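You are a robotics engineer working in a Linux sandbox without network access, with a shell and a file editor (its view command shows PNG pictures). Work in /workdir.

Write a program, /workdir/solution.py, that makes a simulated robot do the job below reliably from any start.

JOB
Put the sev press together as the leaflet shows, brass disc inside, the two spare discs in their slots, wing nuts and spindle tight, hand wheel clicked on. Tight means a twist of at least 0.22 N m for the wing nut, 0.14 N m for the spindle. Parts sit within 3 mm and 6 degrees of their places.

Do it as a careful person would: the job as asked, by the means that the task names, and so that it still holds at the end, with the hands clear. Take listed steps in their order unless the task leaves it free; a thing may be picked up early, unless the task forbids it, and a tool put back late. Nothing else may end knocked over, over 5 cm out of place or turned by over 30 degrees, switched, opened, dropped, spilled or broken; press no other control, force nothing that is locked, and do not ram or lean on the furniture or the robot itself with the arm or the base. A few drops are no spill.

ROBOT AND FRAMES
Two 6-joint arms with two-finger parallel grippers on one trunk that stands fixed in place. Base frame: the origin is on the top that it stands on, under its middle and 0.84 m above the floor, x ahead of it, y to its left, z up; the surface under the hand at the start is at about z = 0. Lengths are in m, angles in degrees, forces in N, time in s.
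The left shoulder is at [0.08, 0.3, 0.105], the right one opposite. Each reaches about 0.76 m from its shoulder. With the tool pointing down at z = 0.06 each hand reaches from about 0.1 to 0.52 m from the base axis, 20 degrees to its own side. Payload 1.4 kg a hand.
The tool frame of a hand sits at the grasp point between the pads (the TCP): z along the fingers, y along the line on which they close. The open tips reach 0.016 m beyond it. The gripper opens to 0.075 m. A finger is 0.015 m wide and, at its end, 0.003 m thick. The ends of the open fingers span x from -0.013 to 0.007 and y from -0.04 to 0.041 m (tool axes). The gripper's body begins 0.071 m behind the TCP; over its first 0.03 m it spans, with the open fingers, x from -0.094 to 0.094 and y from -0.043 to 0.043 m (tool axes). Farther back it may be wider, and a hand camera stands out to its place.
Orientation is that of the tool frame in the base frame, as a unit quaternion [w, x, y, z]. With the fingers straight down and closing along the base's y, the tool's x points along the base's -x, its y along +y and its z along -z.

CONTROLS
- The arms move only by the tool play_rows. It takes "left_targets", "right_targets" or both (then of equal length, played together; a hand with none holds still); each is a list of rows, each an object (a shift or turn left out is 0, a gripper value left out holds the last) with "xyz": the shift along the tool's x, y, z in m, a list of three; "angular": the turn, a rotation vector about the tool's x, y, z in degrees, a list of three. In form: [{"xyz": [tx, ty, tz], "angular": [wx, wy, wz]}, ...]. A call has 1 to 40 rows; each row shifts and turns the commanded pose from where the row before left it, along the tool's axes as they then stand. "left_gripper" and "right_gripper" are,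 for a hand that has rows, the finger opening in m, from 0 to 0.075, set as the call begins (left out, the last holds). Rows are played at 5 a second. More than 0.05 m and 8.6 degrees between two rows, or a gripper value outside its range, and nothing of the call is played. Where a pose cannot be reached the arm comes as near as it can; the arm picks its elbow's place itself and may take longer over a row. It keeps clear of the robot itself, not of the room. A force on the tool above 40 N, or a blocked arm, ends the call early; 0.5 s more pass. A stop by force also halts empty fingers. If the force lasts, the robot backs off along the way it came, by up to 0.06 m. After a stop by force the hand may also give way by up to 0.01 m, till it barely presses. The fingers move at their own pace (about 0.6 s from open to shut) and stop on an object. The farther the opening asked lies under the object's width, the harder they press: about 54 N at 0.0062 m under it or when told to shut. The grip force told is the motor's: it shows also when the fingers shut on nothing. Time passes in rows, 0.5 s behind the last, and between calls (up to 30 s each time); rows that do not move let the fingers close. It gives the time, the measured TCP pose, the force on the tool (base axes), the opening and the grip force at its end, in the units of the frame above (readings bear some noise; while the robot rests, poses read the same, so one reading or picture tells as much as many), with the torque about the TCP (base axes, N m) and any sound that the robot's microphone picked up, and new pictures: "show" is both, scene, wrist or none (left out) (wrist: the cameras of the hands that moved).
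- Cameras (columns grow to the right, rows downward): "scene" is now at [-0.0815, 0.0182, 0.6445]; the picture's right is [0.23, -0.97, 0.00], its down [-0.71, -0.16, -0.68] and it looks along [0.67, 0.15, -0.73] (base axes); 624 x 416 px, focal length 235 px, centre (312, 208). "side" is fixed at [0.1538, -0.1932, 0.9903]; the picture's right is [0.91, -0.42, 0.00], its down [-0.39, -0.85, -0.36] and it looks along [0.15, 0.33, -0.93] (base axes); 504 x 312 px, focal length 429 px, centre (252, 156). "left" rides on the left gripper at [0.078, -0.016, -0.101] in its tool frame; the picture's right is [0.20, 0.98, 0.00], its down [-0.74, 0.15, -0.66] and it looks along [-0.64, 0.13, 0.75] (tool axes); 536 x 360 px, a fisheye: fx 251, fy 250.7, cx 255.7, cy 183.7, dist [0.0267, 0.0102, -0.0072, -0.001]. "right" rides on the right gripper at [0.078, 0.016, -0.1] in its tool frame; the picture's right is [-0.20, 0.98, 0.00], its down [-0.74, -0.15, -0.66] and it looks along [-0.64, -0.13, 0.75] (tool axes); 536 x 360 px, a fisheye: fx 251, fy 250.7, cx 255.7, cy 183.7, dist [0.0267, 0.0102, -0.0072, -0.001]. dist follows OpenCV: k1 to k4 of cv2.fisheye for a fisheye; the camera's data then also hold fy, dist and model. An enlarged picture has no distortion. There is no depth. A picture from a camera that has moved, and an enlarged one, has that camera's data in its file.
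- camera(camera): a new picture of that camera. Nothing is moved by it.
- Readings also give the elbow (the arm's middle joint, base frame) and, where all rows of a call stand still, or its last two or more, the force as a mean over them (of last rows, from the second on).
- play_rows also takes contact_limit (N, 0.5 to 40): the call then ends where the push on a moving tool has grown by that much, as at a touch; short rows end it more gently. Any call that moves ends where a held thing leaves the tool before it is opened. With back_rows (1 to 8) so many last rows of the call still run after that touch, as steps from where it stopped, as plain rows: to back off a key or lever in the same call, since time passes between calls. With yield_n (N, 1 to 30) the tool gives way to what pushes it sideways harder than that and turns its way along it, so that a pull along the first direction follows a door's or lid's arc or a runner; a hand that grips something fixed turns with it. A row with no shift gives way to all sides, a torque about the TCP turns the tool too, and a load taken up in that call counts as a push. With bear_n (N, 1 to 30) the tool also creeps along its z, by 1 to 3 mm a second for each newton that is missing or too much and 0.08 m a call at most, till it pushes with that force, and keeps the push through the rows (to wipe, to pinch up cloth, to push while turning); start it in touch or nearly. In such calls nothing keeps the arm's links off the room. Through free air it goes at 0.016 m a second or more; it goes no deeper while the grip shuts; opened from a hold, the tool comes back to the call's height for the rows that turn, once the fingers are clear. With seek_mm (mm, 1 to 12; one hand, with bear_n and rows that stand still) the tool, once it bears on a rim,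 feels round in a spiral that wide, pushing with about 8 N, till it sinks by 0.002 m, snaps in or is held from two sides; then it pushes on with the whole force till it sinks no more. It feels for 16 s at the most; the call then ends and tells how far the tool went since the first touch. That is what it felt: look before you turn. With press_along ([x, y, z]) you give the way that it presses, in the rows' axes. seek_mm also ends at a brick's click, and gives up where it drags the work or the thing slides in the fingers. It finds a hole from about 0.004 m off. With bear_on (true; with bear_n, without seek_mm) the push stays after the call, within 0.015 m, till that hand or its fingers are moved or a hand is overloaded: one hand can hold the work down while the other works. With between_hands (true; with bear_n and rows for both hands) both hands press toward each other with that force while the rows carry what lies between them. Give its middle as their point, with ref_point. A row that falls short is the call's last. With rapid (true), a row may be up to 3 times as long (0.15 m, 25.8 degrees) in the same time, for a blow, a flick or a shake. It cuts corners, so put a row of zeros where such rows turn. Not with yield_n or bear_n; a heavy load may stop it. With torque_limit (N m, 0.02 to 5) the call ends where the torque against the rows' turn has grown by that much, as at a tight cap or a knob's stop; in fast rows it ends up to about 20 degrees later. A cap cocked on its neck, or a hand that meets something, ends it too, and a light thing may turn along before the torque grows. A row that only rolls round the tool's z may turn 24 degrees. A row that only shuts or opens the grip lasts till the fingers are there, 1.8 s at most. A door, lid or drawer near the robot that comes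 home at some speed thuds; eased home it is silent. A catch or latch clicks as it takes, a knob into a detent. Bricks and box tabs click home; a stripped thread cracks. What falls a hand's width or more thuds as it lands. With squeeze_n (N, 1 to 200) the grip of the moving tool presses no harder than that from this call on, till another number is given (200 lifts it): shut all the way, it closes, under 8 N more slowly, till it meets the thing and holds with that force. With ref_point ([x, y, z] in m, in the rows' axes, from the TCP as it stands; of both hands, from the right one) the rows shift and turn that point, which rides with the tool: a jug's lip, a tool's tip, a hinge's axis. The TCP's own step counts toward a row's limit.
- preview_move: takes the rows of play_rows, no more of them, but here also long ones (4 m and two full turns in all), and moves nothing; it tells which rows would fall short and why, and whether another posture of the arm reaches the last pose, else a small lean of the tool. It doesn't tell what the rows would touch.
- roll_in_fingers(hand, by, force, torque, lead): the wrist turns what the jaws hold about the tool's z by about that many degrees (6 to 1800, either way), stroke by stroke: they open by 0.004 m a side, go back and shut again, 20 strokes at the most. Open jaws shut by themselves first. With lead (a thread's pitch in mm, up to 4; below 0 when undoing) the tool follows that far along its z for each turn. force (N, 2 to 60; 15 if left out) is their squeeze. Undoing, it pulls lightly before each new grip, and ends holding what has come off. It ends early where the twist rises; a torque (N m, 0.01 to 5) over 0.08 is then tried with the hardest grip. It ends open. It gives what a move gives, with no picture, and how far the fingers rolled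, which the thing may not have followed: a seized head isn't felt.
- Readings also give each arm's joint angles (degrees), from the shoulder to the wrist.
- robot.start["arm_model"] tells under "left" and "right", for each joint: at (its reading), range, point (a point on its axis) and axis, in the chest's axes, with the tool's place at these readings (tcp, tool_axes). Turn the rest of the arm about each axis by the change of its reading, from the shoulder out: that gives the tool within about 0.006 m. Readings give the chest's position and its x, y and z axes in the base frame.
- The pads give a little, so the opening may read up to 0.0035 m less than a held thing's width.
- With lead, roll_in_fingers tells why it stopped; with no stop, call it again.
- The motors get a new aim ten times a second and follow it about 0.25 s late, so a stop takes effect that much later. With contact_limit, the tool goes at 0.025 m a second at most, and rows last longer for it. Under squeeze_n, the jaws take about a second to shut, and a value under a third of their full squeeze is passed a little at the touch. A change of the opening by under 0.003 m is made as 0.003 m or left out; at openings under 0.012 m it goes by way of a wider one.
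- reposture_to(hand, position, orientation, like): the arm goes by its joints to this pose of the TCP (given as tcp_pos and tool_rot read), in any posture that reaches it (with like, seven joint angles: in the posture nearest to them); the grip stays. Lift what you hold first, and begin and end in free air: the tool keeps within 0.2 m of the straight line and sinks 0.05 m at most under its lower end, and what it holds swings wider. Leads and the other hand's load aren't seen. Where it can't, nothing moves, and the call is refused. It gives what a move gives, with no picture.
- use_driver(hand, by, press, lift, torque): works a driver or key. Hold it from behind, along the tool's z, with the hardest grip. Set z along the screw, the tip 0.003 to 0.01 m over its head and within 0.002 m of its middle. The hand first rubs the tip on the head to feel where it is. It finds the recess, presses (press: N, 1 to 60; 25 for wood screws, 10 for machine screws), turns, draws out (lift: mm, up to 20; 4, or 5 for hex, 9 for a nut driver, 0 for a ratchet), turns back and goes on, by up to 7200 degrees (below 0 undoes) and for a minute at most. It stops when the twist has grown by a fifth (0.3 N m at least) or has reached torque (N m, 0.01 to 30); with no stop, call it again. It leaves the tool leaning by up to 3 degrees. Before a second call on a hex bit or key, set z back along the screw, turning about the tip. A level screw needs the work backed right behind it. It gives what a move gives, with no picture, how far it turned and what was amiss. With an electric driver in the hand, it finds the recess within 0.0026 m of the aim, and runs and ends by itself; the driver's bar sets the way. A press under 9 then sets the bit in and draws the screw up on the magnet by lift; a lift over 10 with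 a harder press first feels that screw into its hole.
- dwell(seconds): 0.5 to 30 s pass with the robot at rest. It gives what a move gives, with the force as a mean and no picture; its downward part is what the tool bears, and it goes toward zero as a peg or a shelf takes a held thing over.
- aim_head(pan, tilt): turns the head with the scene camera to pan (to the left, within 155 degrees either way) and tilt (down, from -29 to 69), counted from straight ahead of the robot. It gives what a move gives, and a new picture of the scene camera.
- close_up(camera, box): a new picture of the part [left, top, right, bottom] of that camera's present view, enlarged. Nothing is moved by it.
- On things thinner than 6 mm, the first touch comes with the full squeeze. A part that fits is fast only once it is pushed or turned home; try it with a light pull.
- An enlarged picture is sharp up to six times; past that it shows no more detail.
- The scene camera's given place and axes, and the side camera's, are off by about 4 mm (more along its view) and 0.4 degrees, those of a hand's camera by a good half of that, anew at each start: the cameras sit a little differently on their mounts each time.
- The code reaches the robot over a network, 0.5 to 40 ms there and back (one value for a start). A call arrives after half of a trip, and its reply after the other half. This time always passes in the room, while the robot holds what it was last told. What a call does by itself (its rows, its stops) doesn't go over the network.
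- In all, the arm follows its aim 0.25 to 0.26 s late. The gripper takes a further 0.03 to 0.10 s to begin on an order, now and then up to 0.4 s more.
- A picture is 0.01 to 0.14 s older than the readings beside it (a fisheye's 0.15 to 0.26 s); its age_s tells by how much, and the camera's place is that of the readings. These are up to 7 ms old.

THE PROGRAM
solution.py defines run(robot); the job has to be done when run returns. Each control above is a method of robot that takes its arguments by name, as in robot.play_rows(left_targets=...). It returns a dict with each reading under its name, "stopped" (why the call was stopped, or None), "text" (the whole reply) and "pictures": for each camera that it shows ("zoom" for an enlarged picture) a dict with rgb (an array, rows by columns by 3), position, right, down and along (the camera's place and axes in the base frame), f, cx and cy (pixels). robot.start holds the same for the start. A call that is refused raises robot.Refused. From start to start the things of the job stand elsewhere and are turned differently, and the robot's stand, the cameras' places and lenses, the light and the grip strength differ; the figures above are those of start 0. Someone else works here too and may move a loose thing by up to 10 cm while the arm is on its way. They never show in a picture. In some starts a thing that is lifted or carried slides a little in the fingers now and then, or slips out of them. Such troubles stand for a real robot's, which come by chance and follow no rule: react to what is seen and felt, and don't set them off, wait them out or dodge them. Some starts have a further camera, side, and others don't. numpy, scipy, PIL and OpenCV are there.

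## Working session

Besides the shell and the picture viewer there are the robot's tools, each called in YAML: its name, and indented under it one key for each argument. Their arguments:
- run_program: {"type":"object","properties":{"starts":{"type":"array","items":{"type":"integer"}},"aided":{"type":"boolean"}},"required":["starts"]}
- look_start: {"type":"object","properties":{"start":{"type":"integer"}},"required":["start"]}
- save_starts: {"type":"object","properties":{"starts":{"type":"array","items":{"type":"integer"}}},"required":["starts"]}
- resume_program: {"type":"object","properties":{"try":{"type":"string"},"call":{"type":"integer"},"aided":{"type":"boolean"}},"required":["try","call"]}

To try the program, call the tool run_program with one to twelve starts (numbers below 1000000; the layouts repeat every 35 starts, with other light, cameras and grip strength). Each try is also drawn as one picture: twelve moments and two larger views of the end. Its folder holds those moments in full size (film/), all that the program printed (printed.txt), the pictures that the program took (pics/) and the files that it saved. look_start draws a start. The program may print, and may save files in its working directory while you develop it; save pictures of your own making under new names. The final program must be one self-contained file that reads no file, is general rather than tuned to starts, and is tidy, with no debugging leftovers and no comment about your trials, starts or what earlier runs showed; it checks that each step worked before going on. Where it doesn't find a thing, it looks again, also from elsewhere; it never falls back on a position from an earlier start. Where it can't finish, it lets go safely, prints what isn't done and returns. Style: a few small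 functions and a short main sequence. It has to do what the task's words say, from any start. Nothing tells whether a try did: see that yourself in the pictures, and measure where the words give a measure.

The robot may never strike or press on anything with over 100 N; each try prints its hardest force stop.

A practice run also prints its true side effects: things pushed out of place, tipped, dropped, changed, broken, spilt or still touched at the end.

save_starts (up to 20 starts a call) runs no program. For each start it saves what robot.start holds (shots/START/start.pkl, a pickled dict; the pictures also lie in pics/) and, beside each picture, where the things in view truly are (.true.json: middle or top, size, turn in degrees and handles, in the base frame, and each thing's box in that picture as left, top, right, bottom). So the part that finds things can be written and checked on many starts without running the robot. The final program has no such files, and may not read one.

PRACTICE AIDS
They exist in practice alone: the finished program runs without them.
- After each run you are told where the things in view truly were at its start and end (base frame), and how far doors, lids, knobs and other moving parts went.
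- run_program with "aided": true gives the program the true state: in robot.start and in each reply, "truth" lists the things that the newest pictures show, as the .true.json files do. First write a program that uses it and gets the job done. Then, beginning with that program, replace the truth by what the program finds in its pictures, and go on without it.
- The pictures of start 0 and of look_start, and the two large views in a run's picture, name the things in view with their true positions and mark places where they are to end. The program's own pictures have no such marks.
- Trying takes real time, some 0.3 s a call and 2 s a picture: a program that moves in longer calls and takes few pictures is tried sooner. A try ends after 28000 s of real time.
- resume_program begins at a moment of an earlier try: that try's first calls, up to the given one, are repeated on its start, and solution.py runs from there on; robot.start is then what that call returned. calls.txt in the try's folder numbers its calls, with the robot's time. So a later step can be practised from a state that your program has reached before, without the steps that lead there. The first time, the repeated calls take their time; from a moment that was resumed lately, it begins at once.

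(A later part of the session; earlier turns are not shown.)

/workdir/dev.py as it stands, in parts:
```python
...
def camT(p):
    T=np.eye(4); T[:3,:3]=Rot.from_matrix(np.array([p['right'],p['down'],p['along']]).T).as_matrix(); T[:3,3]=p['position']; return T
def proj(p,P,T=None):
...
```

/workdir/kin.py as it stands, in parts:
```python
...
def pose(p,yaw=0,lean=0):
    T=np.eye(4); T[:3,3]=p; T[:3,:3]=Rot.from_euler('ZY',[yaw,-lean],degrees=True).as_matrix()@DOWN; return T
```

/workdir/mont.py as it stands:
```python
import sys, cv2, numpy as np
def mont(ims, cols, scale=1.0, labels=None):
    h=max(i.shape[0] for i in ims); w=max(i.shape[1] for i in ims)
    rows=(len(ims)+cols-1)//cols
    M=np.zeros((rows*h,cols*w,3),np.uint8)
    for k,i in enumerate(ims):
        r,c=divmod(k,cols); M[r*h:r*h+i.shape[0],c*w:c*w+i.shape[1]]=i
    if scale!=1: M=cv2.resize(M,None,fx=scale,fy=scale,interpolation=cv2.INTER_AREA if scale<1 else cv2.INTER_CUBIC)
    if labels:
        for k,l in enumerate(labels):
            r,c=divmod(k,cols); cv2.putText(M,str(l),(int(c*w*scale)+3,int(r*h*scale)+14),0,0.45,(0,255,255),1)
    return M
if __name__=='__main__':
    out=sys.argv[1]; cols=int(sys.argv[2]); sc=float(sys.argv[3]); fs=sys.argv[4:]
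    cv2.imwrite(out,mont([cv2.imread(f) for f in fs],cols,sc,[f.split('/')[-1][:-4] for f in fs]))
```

run_program:
  starts: [9]
  aided: true

```text
start 9: the program ran to its end; ended at 29 s after 99 calls; force stops 0; side effects: none; picture: runs/005_start9/film.png
truly, at the start (base frame, m): press base middle [0.345, 0.062, 0.092], turned -87.0 degrees; catch bowl middle [0.216, 0.35, 0.021], turned -87.0 degrees; black spacer middle [0.3, 0.36, 0.033], turned -87.0 degrees; black spacer middle [0.303, 0.305, 0.033], turned -87.0 degrees; disc cradle middle [0.454, 0.304, 0.026], turned -87.0 degrees; brass sev disc middle [0.372, 0.369, 0.018], turned -87.0 degrees; steel star disc middle [0.387, 0.2, 0.033], turned -177.0 degrees; copper ribbon disc middle [0.384, 0.24, 0.033], turned -177.0 degrees; red sealing ring middle [0.376, 0.3, 0.018], turned -87.0 degrees; brass barrel middle [0.221, 0.25, 0.043], turned -87.0 degrees; piston middle [0.219, 0.173, 0.035], turned -87.0 degrees; top bridge middle [0.467, 0.074, 0.025], turned -87.0 degrees; wing nut middle [0.227, 0.03, 0.018], turned 3.0 degrees; wing nut middle [0.23, -0.02, 0.018], turned 3.0 degrees; spindle middle [0.307, 0.245, 0.039], turned -87.0 degrees; black hand wheel middle [0.223, 0.097, 0.02], turned -87.0 degrees
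truly, at the end (base frame, m): press base middle [0.345, 0.062, 0.092], turned -87.0 degrees; catch bowl middle [0.216, 0.35, 0.021], turned -87.0 degrees; black spacer middle [0.3, 0.36, 0.033], turned -87.0 degrees; black spacer middle [0.303, 0.305, 0.033], turned -87.0 degrees; disc cradle middle [0.454, 0.304, 0.026], turned -87.0 degrees; brass sev disc middle [0.372, 0.369, 0.018], turned -87.0 degrees; steel star disc middle [0.387, 0.2, 0.033], turned -177.0 degrees; copper ribbon disc middle [0.384, 0.24, 0.033], turned -177.0 degrees; red sealing ring middle [0.376, 0.3, 0.018], turned -87.0 degrees; brass barrel middle [0.221, 0.25, 0.043], turned -87.0 degrees; piston middle [0.219, 0.173, 0.035], turned -87.0 degrees; top bridge middle [0.467, 0.074, 0.025], turned -87.0 degrees; wing nut middle [0.227, 0.03, 0.018], turned 3.0 degrees; wing nut middle [0.23, -0.02, 0.018], turned 3.0 degrees; spindle middle [0.307, 0.245, 0.039], turned -87.0 degrees; black hand wheel middle [0.223, 0.097, 0.02], turned -87.0 degrees
move left [0.2  0.45 0.3 ] [ 53.9  -98.2  -28.   -13.71   0.84 -33.57] stopped in row 8 (left hand): the arm was blocked; the commanded pose is now the measured one []
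move left [0.3 0.3 0.2] [ 2.5  12.2  -1.3   1.49 -0.06  2.23] None []
move right [ 0.3134 -0.0999  0.07  ] [ 7.37  4.37  5.8   0.62 -1.76  0.42] None []
move right [ 0.4417 -0.0631  0.11  ] [ -8.78  -1.69 -10.7   -0.14   1.86   0.33] None []
```

```bash
cd /workdir; cat > showlog.py <<'EOF'
import sys,pickle,cv2,numpy as np
from mont import mont
L=pickle.load(open(sys.argv[1]+'/log.pkl','rb'))['log']
if len(sys.argv)==2:
    print(' '.join(f"{i}:{l['cam']}/{l['tag']}" for i,l in enumerate(L)))
else:
    cols=int(sys.argv[2]); sc=float(sys.argv[3]); idx=[int(a) for a in sys.argv[4:]]
    cv2.imwrite('tmp/a.png',mont([L[i]['pic']['rgb'][...,::-1] for i in idx],cols,sc,[f"{i}:{L[i]['cam']}/{L[i]['tag']}" for i in idx]))
EOF
python3 showlog.py runs/005_start9; python3 showlog.py runs/005_start9 3 1 0 1 19 20 15 16 17 18 12
```

```text
0:scene/ 1:scene/all 2:scene/bowl 3:scene/sp1 4:scene/sp2 5:scene/cradle 6:scene/brass 7:scene/steel 8:scene/ring 9:scene/barrel 10:scene/piston 11:scene/bridge 12:scene/nut 13:scene/spindle 14:scene/wheel 15:scene/slots 16:scene/postL 17:scene/postR 18:scene/seat 19:side/ 20:side/all 21:side/bowl 22:side/sp1 23:side/sp2 24:side/cradle 25:side/brass 26:side/steel 27:side/ring 28:side/barrel 29:side/piston 30:side/bridge 31:side/nut 32:side/spindle 33:side/wheel 34:side/slots 35:side/postL 36:side/postR 37:side/seat 38:left/ 39:left/sp1 40:left/sp2 41:left/ring 42:left/brass 43:left/spindle 44:left/steel 45:left/ 46:left/bowl 47:left/barrel 48:left/spindle 49:left/ 50:left/cradle 51:left/ring 52:left/steel 53:left/ 54:left/ 55:left/piston 56:left/wheel 57:left/slots 58:left/ 59:left/nut 60:left/wheel 61:left/slots 62:left/ 63:left/postL 64:left/postR 65:left/seat 66:left/ 67:left/postL 68:left/postR 69:left/seat 70:left/bridge 71:right/ 72:right/postL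 73:right/postR 74:right/seat 75:right/bridge 76:right/ 77:right/slots 78:right/seat 79:right/nut 80:right/ 81:right/bridge 82:right/seat
```

View /workdir/tmp/a.png

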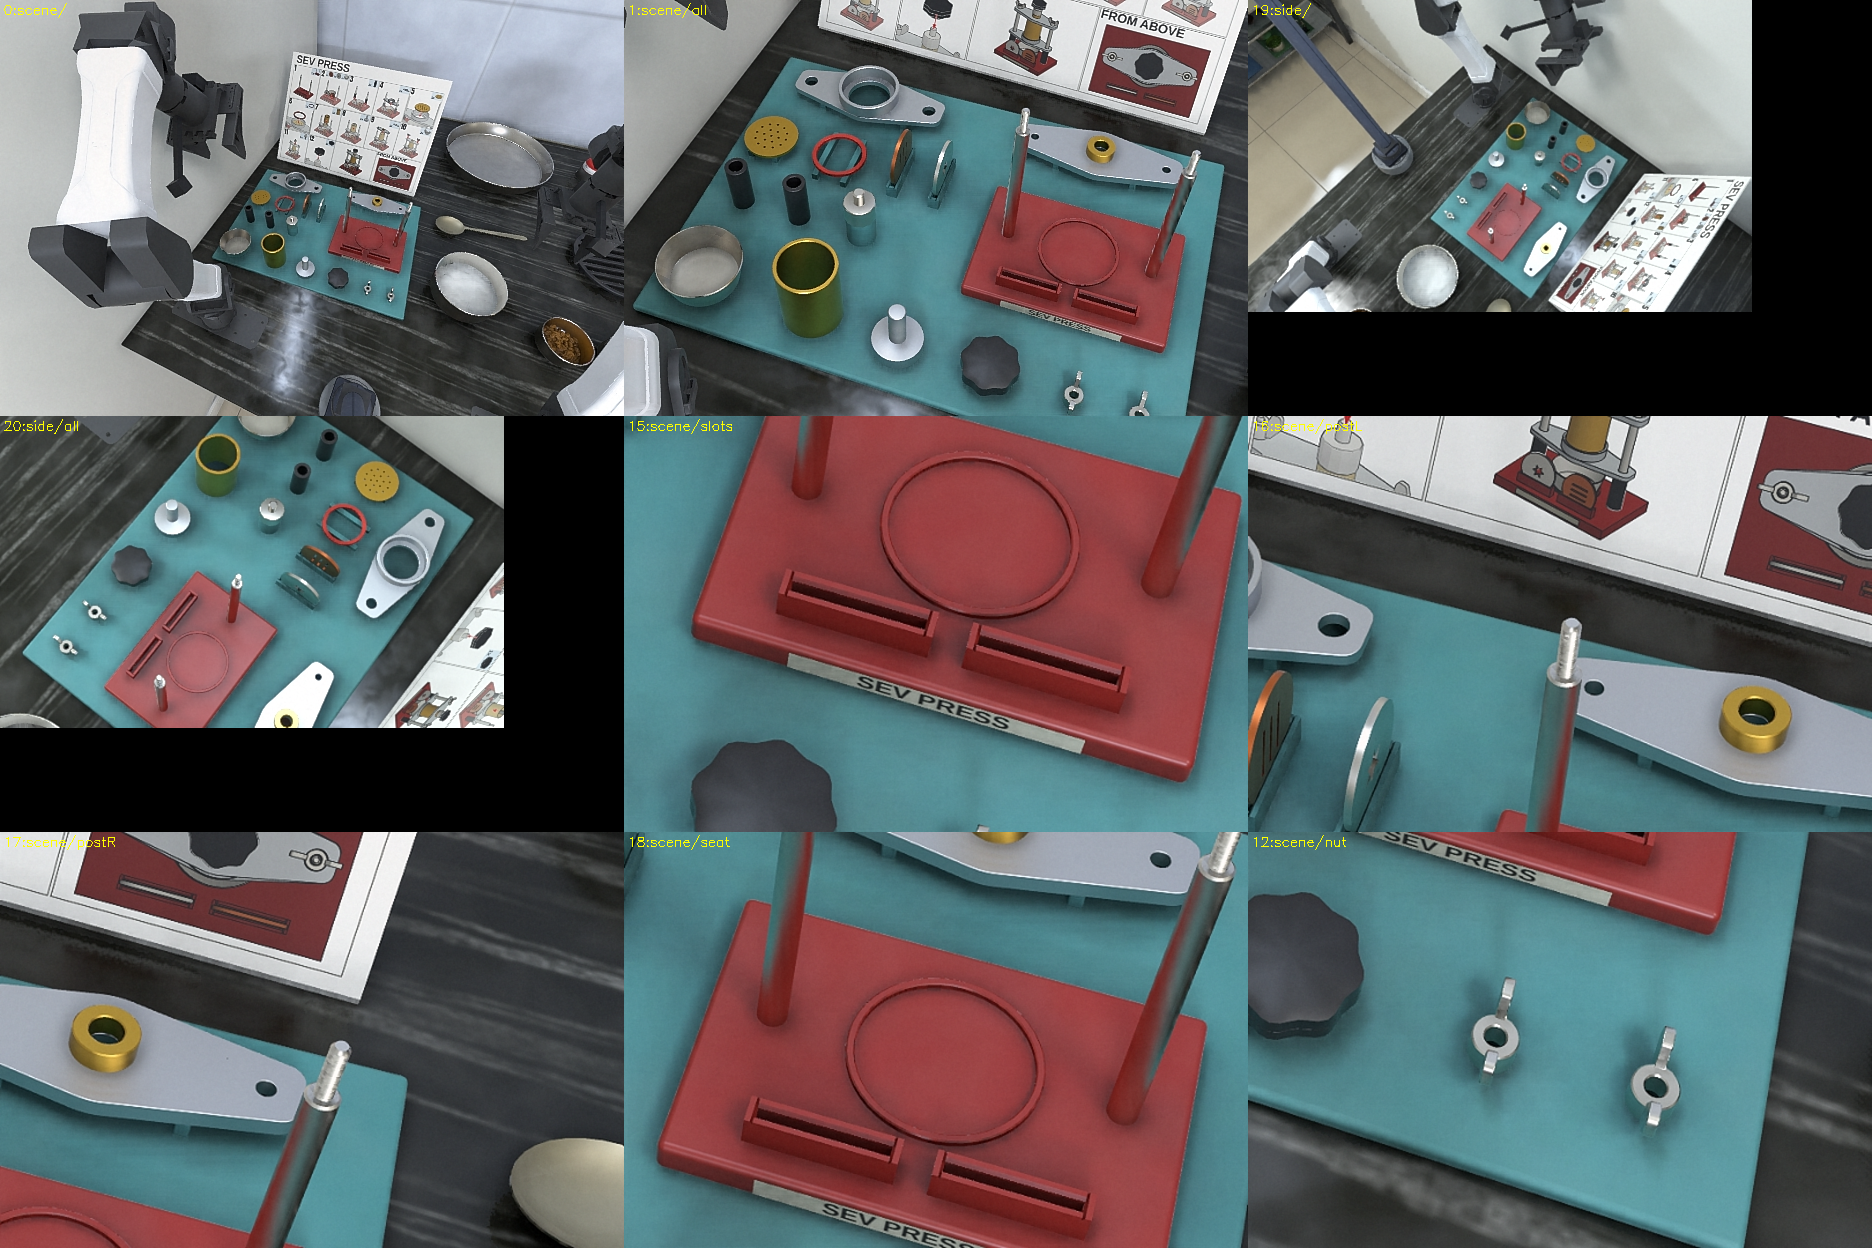

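```bash
cd /workdir; python3 showlog.py runs/005_start9 4 0.9 39 41 42 43 44 46 47 50 55 56 57 59; cp tmp/a.png tmp/b.png;  python3 showlog.py runs/005_start9 4 0.9 62 63 64 66 71 72 73 75 76 77 79 81
```

```text
(no output)
```

View /workdir/tmp/b.png

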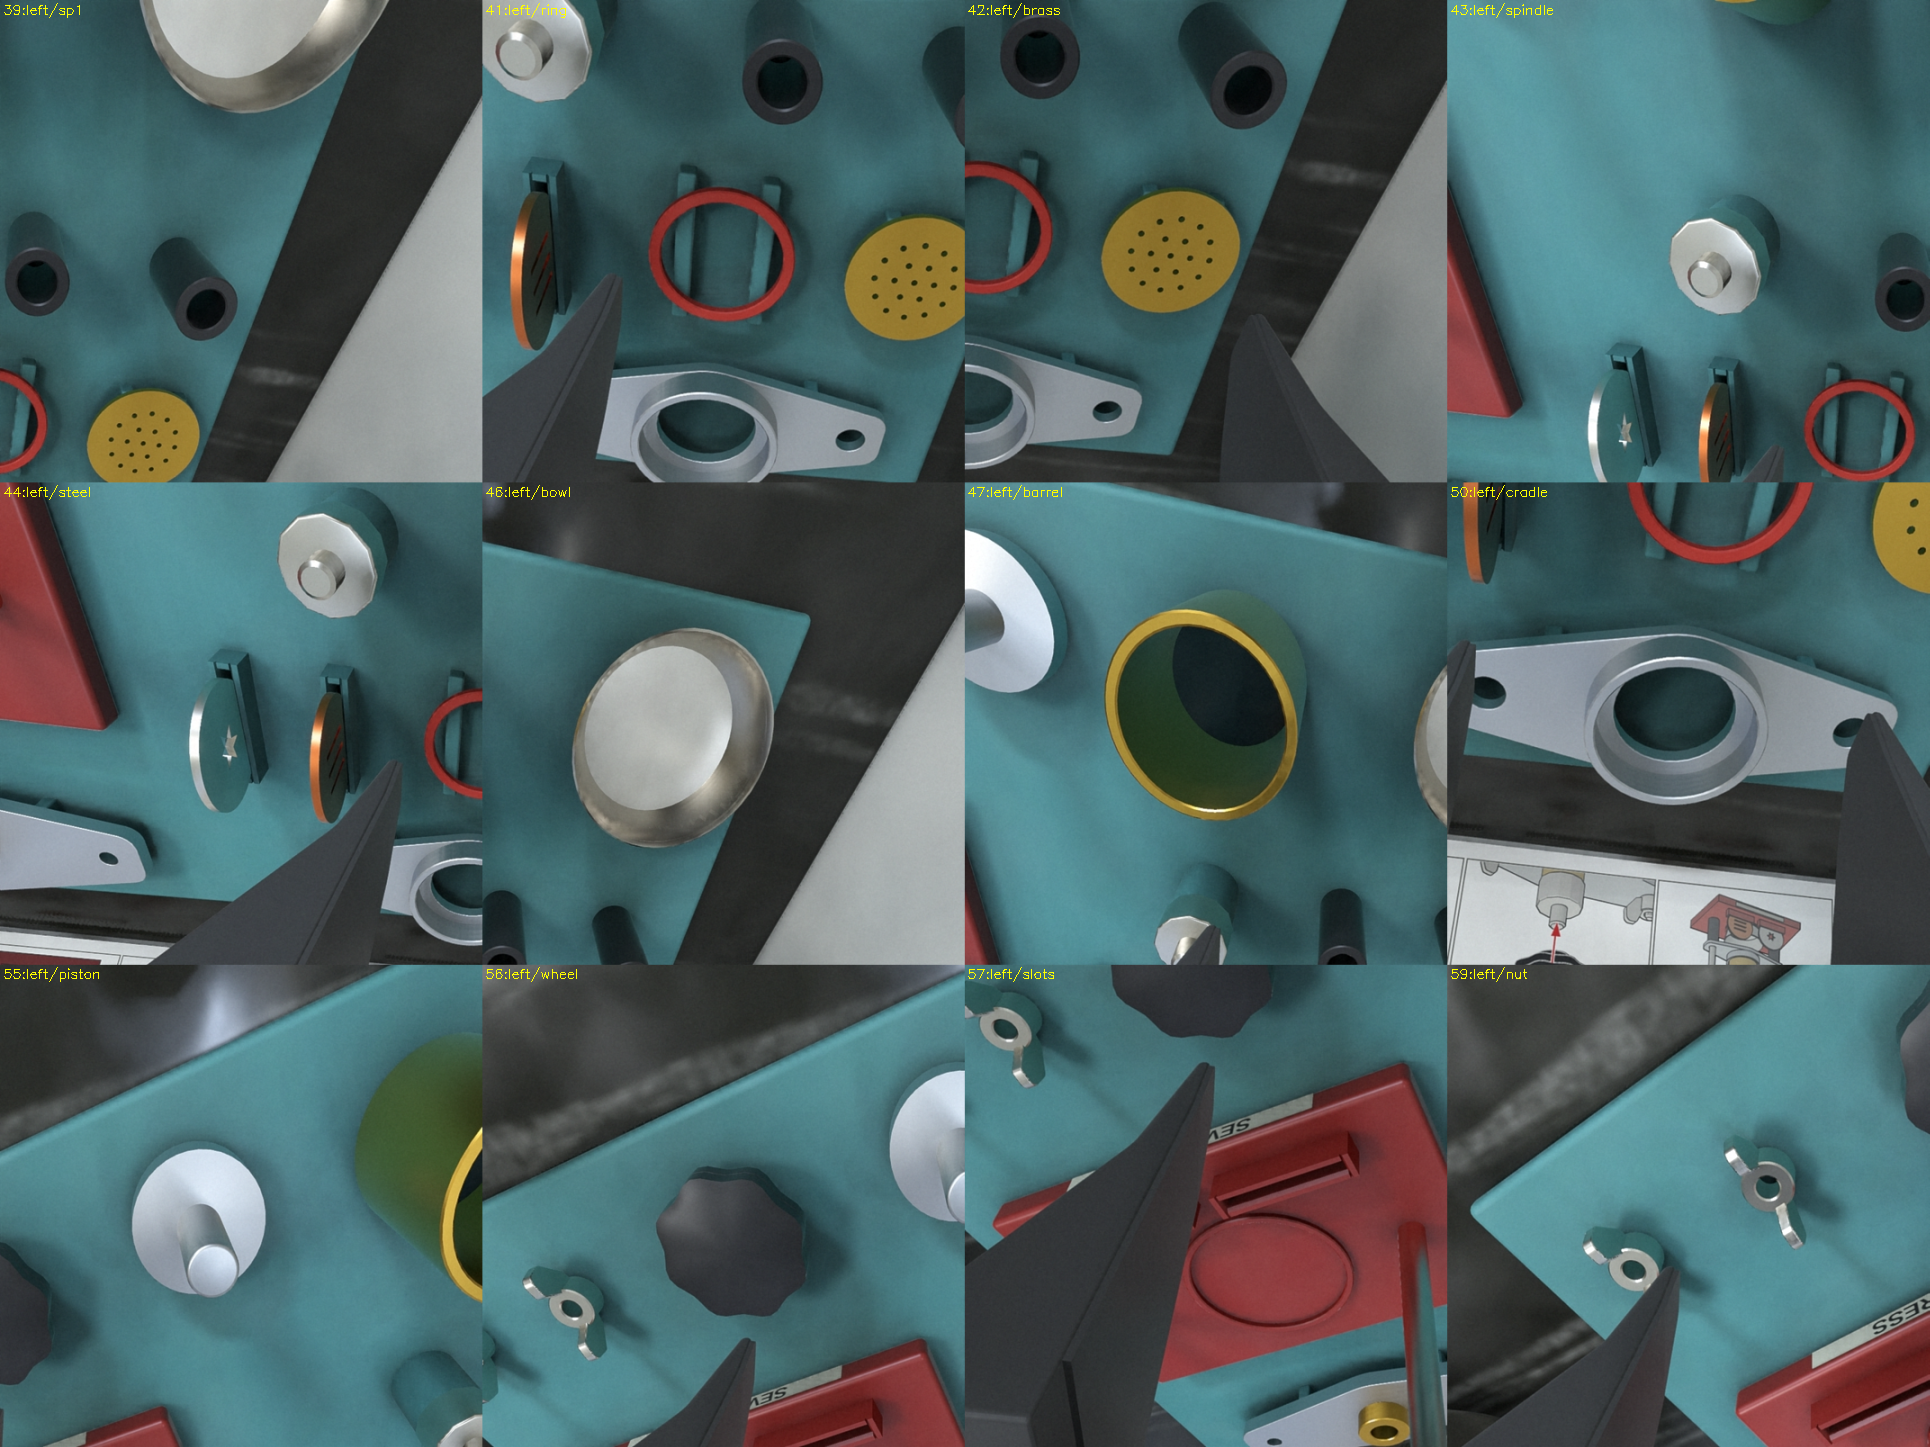

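View /workdir/tmp/a.png

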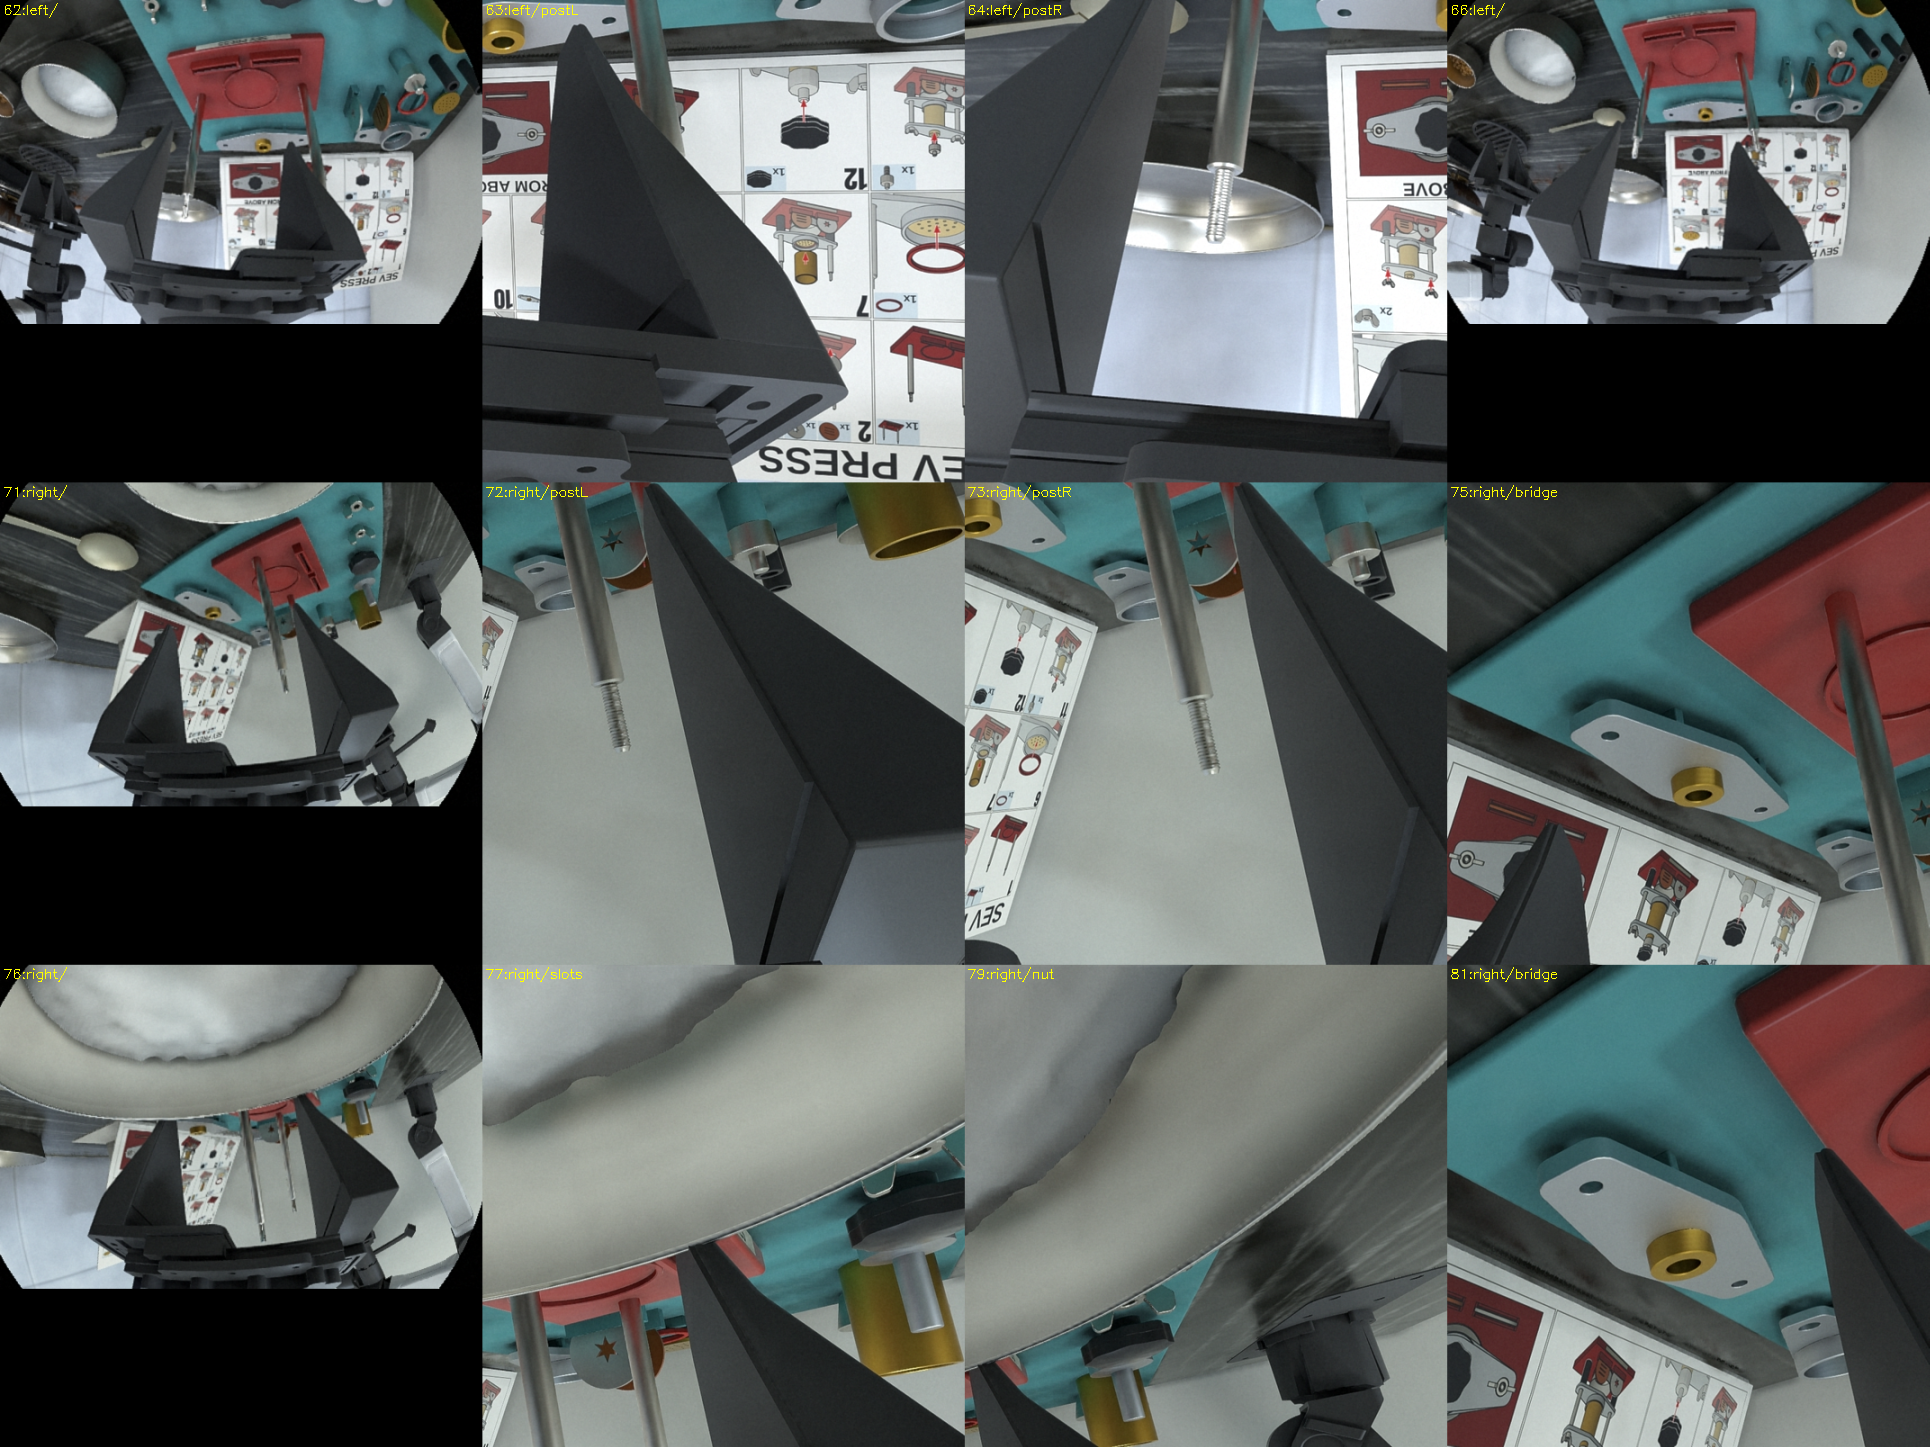

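```bash
cd /workdir
cat > vis.py <<'EOF'
import numpy as np, cv2
from scipy.spatial import ConvexHull
from scipy.spatial.transform import Rotation as Rot

def frame(xyz=(0,0,0), turn=(0,0,0)):
    T=np.eye(4); T[:3,:3]=Rot.from_rotvec(turn,degrees=True).as_matrix(); T[:3,3]=xyz; return T
def apply(T,P): return np.asarray(P)@T[:3,:3].T+T[:3,3]
inv=np.linalg.inv
def circle(r,x=0,y=0,n=32):
    a=np.arange(n)*2*np.pi/n; return np.c_[x+r*np.cos(a),y+r*np.sin(a)]
def rect(lx,ly,x=0,y=0): return np.array([[1,1],[-1,1],[-1,-1],[1,-1]])*[lx/2,ly/2]+[x,y]
def lift(o,z): return np.c_[o,np.full(len(o),z)]
def hull(P): return np.unique(ConvexHull(P).equations.round(6),axis=0)

class Solid:
    def __init__(s,outline,z0,z1,holes=(),top=None,T=None,use='tbsh'):
        top=outline if top is None else top; T=np.eye(4) if T is None else T
        s.low,s.high=apply(T,lift(outline,z0)),apply(T,lift(top,z1)); s.use=use
        s.planes=hull(np.r_[s.low,s.high])
        s.holes=[hull(apply(T,np.r_[lift(h,z0-1),lift(h,z1+1)])) for h in holes]
        s.loops=[s.high]*('t' in use)+[s.low]*('b' in use)+[apply(T,lift(h,z1)) for h in holes]*('h' in use)+[apply(T,lift(h,z0)) for h in holes]*('H' in use)
    def segments(s,eye):
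        A=[l for l in s.loops]; B=[np.roll(l,-1,0) for l in s.loops]
        if 's' in s.use:
            n=np.cross(np.roll(s.low,-1,0)-s.low,s.high-s.low); n/=np.linalg.norm(n,axis=1)[:,None]
            facing=((eye-s.low)*n).sum(1)>0
            k=(facing!=np.roll(facing,1))|((n*np.roll(n,1,0)).sum(1)<0.5)
            A.append(s.low[k]); B.append(s.high[k])
        return (np.concatenate(A),np.concatenate(B)) if A else (np.zeros((0,3)),)*2
    def hides(s,P,eye):
        D=eye-P; L=np.linalg.norm(D,axis=1); D=D/L[:,None]
        def span(pl,P,D):
            den=D@pl[:,:3].T; t=-(P@pl[:,:3].T+pl[:,3])/np.where(np.abs(den)<1e-9,1e-9,den)
            return np.where(den<=-1e-9,t,-1e9).max(1),np.where(den>-1e-9,t,1e9).min(1)
        a,b=span(s.planes,P,D); a=np.maximum(a,0); b=np.minimum(b,L); inside=np.maximum(b-a,0)
        k=np.flatnonzero(inside>0)
        for h in s.holes:
            c,d=span(h,P[k],D[k]); inside[k]-=np.maximum(np.minimum(b[k],d)-np.maximum(a[k],c),0)
        return inside>0.3

def project(pic,c):
    if pic.get('model')=='fisheye':
        r=np.hypot(c[:,0],c[:,1])+1e-9; th=np.arctan2(r,c[:,2])
        d=th*np.polyval([*pic['dist'][::-1],1],th**2)/r
    else: d=1/np.maximum(c[:,2],1)
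    return np.c_[pic['f']*d*c[:,0]+pic['cx'],pic.get('fy',pic['f'])*d*c[:,1]+pic['cy']]
def cam_frame(p):
    T=np.eye(4); T[:3,:3]=Rot.from_matrix(np.array([p['right'],p['down'],p['along']]).T).as_matrix(); T[:3,3]=np.array(p['position'])*1000; return T

def samples(pic,C,bodies,others=(),gap=5,tags=False):
    """visible edge points and directions (world)"""
    Ps,Ds,Ts=[],[],[]; H,W=pic['rgb'].shape[:2]
    for bi,(model,T) in enumerate(bodies):
        eye=apply(inv(T),C[:3,3])
        for si,s in enumerate(model):
            A,B=s.segments(eye)
            if not len(A): continue
            A,B=apply(T,A),apply(T,B); L=np.linalg.norm(B-A,axis=1)
            px=L*pic['f']/np.linalg.norm((A+B)/2-C[:3,3],axis=1)/gap
            cum=np.r_[0,np.cumsum(px)]; u=np.arange(0.5,cum[-1]); k=np.searchsorted(cum,u)-1
            f=(u-cum[k])/px[k]
            Ps.append(A[k]+f[:,None]*(B-A)[k]); Ds.append(((B-A)/L[:,None])[k]); Ts.append(np.c_[np.full(len(k),bi),np.full(len(k),si),k,f])
    P,D,G=np.concatenate(Ps),np.concatenate(Ds),np.concatenate(Ts)
    c=apply(inv(C),P); uv=project(pic,c)
    ok=(c[:,2]>0.5*np.linalg.norm(c,axis=1))&(uv>4).all(1)&(uv<[W-5,H-5]).all(1); P,D,G=P[ok],D[ok],G[ok]
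    for model,T in [*bodies,*others]:
        Ti=inv(T); eye=apply(Ti,C[:3,3])
        for s in model:
            ok=~s.hides(apply(Ti,P),eye); P,D,G=P[ok],D[ok],G[ok]
    return (P,D,G) if tags else (P,D)

def prep(pic):
    if 'img' not in pic:
        im=pic['rgb'].astype(np.float32); pic['img']=cv2.GaussianBlur(im*(100/im.mean()),(0,0),0.7)
    return pic['img']
def find_edges(pic,uv,n,reach):
    R=int(np.ceil(reach*2))+2; s=np.arange(-R,R+1); t=np.c_[-n[:,1],n[:,0]]; img=prep(pic); prof=0
    for k in (-1.5,0,1.5):
        xy=(uv[:,None]+s[None,:,None]*n[:,None]+k*t[:,None]-OFF).astype(np.float32)
        prof=prof+cv2.remap(img,xy,None,cv2.INTER_LINEAR,borderMode=cv2.BORDER_REPLICATE)/3
    g=np.linalg.norm(prof[:,2:]-prof[:,:-2],axis=2)/2; s=s[1:-1]
    a,b,c=g[:,:-2],g[:,1:-1],g[:,2:]; s=s[1:-1]
    sc=np.where((b>=a)&(b>c),np.sqrt(b),0)*np.exp(-0.5*(s/reach)**2); k=sc.argmax(1); i=np.arange(len(k))
    a,b,c=a[i,k],b[i,k],c[i,k]
    d=s[k]+np.clip(0.5*(a-c)/np.minimum(a-2*b+c,-1e-6),-.5,.5)
    return d,np.where(sc[i,k]>0,np.clip((b-2)/10,0,1),0)
OFF=0.5
def normals(pic,c,dc):
    uv=project(pic,c); t=project(pic,c+0.1*dc)-uv; t/=np.linalg.norm(t,axis=1)[:,None]+1e-12
    return uv,np.c_[-t[:,1],t[:,0]]
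def draw(pic,C,bodies,others=(),scale=1,col=(255,0,255)):
    im=cv2.resize(pic['rgb'][...,::-1],None,fx=scale,fy=scale,interpolation=cv2.INTER_CUBIC)
    P,D=samples(pic,C,bodies,others,gap=3/scale)
    for u,v in (project(pic,apply(inv(C),P))*scale-OFF): 
        im[int(round(v)),int(round(u))]=col
    return im
def fit(views,pivot,sigma,reaches=(8,5,3,2,1.5,1.5),sign=1):
    """views: (pic, C, P, D). Finds the motion M (world) of the points, about pivot."""
    x=np.zeros(6); info=np.diag(1/np.array(sigma,float)**2); Pi=inv(pivot)
    def motion(x): return pivot@frame(x[:3],x[3:])@Pi
    for reach in reaches:
        rows=[]
        for pic,C,P,D in views:
            if not len(P): continue
            K=inv(C)@motion(x); uv,n=normals(pic,apply(K,P),D@K[:3,:3].T); d,w=find_edges(pic,uv,n,reach)
            J=np.stack([((project(pic,apply(inv(C)@motion(x+e*0.01),P))-uv)*n).sum(1)/0.01 for e in np.eye(6)],1)
            rows.append(np.c_[J,d,w])
        rows=np.concatenate(rows); J,d,w=rows[:,:6],rows[:,6],rows[:,7]; step=np.zeros(6)
        for k in (1,0.6,0.4,0.4):
            W=w/(1+((d-J@step)/(k*reach))**2)**2/4
            Hs=(J.T*W)@J+info; step=np.linalg.solve(Hs,(J.T*W)@d-info@x)
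        x=x+step
    r=d-J@step
    return motion(x),x,float((w*np.exp(-0.5*r**2)).mean()),np.sqrt(np.diag(inv(Hs)))
EOF
cat > geo.py <<'EOF'
from vis import *
def cyl(r,z0,z1,bore=0,x=0,y=0,n=32,**k): return Solid(circle(r,x,y,n),z0,z1,[circle(bore,x,y)] if bore else [],**k)
def lozenge(hw,ew,hl,r=3):
    pts=np.concatenate([circle(hw,n=48)]+[circle(r,sx*(ew-r),sy*(hl-r),16) for sx in(1,-1) for sy in(1,-1)]); return pts[ConvexHull(pts).vertices]
G=dict(mx0=-150,mx1=160,my0=-100,my1=335, pz=22, px=12.5,py=62,pr=5,sh=157,sr=3,tip=176, ro=33,ri=31,rz=24.5, sx=-32,sy=33,sl=58,sw=9,sli=54,swi=5,sz=34,
  bo=36,bb=29,bf=28,bh=27, spo=10,spi=6.5, cw=30,ce=13,ct=6,cr=29.5,ci=26.5,cb=21,ch=6,cs=8, bw=26,be=12,bt=8,br=11,bi=5.5,bhh=3.75, ringi=21,bari=22.5,
  pt=10,ps=6, nr=7.5,nh=10,ni=3, s0=24,s1=48,sp=4.5,st=5, wr=21.5,w0=8)
def models(g):
    g=type('g',(),g); m={}
    m['mat']=[Solid(rect(g.mx1-g.mx0,g.my1-g.my0,(g.mx1+g.mx0)/2,(g.my1+g.my0)/2),0,8,use='tb')]
    m['base']=[Solid(rect(115,170),8,g.pz),cyl(g.ro,g.pz,g.rz,g.ri,g.px,use='th')]
    for s in(1,-1):
        m['base']+=[cyl(g.pr,g.pz,g.sh,0,g.px,s*g.py,use='ts'),cyl(g.sr,g.sh,g.tip,0,g.px,s*g.py,use='ts'),Solid(rect(g.sw,g.sl,g.sx,s*g.sy),g.pz,g.sz,[rect(g.swi,g.sli,g.sx,s*g.sy)])]
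    m['bowl']=[Solid(circle(g.bb),0,g.bh,top=circle(g.bo),use='ts')]
    m['spacer']=[cyl(g.spo,0,50,g.spi)]
    m['cradle']=[Solid(lozenge(g.cw,g.ce,76),0,g.ct,[circle(g.cb)]+[circle(g.ch,0,s*g.py) for s in(1,-1)]),cyl(g.cr,g.ct,19,g.ci)]
    m['bridge']=[Solid(lozenge(g.bw,g.be,76),0,g.bt,[circle(g.bhh,0,s*g.py) for s in(1,-1)]),cyl(g.br,g.bt,18,g.bi)]
    m['brass']=[cyl(25.5,0,3)]; m['ring']=[cyl(25.5,0,4,g.ringi)]
    m['disc']=[cyl(25.5,-1.5,1.5,T=frame((0,0,25.5),(90,0,0)))]
    m['barrel']=[cyl(25.5,0,69,g.bari)]
    m['piston']=[cyl(21,0,g.pt),cyl(g.ps,g.pt,54)]
    m['nut']=[cyl(g.nr,0,g.nh,g.ni)]
    m['spindle']=[cyl(14,g.s0,g.s1),cyl(g.sp,g.s1,61)]
    m['wheel']=[cyl(g.wr,g.w0,23)]
    return m
LAY=[('mat',0,0,0),('base',0,0,0),('bowl',-112,295,8),('spacer',-27,300,8),('spacer',-27,245,8),('cradle',123,235,16),('brass',45,305,16),('disc',50,135,8),('disc',50,175,8),('ring',45,235,16),('barrel',-112,195,8),('piston',-119,118,8),('bridge',123,5,16),('nut',-119,-25,8),('nut',-119,-75,8),('spindle',-27,185,9),('wheel',-119,42,8)]
def bodies(g): 
    m=models(g); return [(m[n],frame(p)) for n,*p in LAY]
EOF
cat > t1.py <<'EOF'
from geo import *; import pickle; from mont import mont
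np.set_printoptions(precision=2,suppress=True,linewidth=170)
d=pickle.load(open('runs/005_start9/log.pkl','rb')); L=d['log']
b=d['start']['truth'][0]; M=frame((b['centre'][0]*1000,b['centre'][1]*1000,0),(0,0,b['yaw']+90))
B=bodies(G); ims=[]
for i in (1,20):
    p=L[i]['pic']; C=inv(M)@cam_frame(p)
    Mo,x,sc,sd=fit([(p,C,*samples(p,C,[b for b,l in zip(B,LAY) if l[0] in('brass','ring','barrel','spacer','disc','piston')],B))],frame((0,120,0)),[5,5,5,.5,.5,.5],reaches=(12,8,5,3,2,1.5))
    print(x,sc,sd); C=inv(Mo)@C; ims.append(draw(p,C,B,scale=2))
    if i==1: C1=C
ims.append(draw(L[15]['pic'],C1,B,scale=1.5));ims.append(draw(L[16]['pic'],C1,B,scale=1.5))
cv2.imwrite('tmp/a.png',mont(ims,2,0.8))
EOF
python3 t1.py
```

```text
[-1.44 -3.53 -6.37  0.11  0.19  0.04] 0.7727654369656856 [0.86 0.49 1.33 0.21 0.17 0.09]
[ 3.19  2.71  1.15  0.28 -0.14  0.29] 0.8221528235218816 [0.5  0.89 2.23 0.31 0.37 0.17]
```

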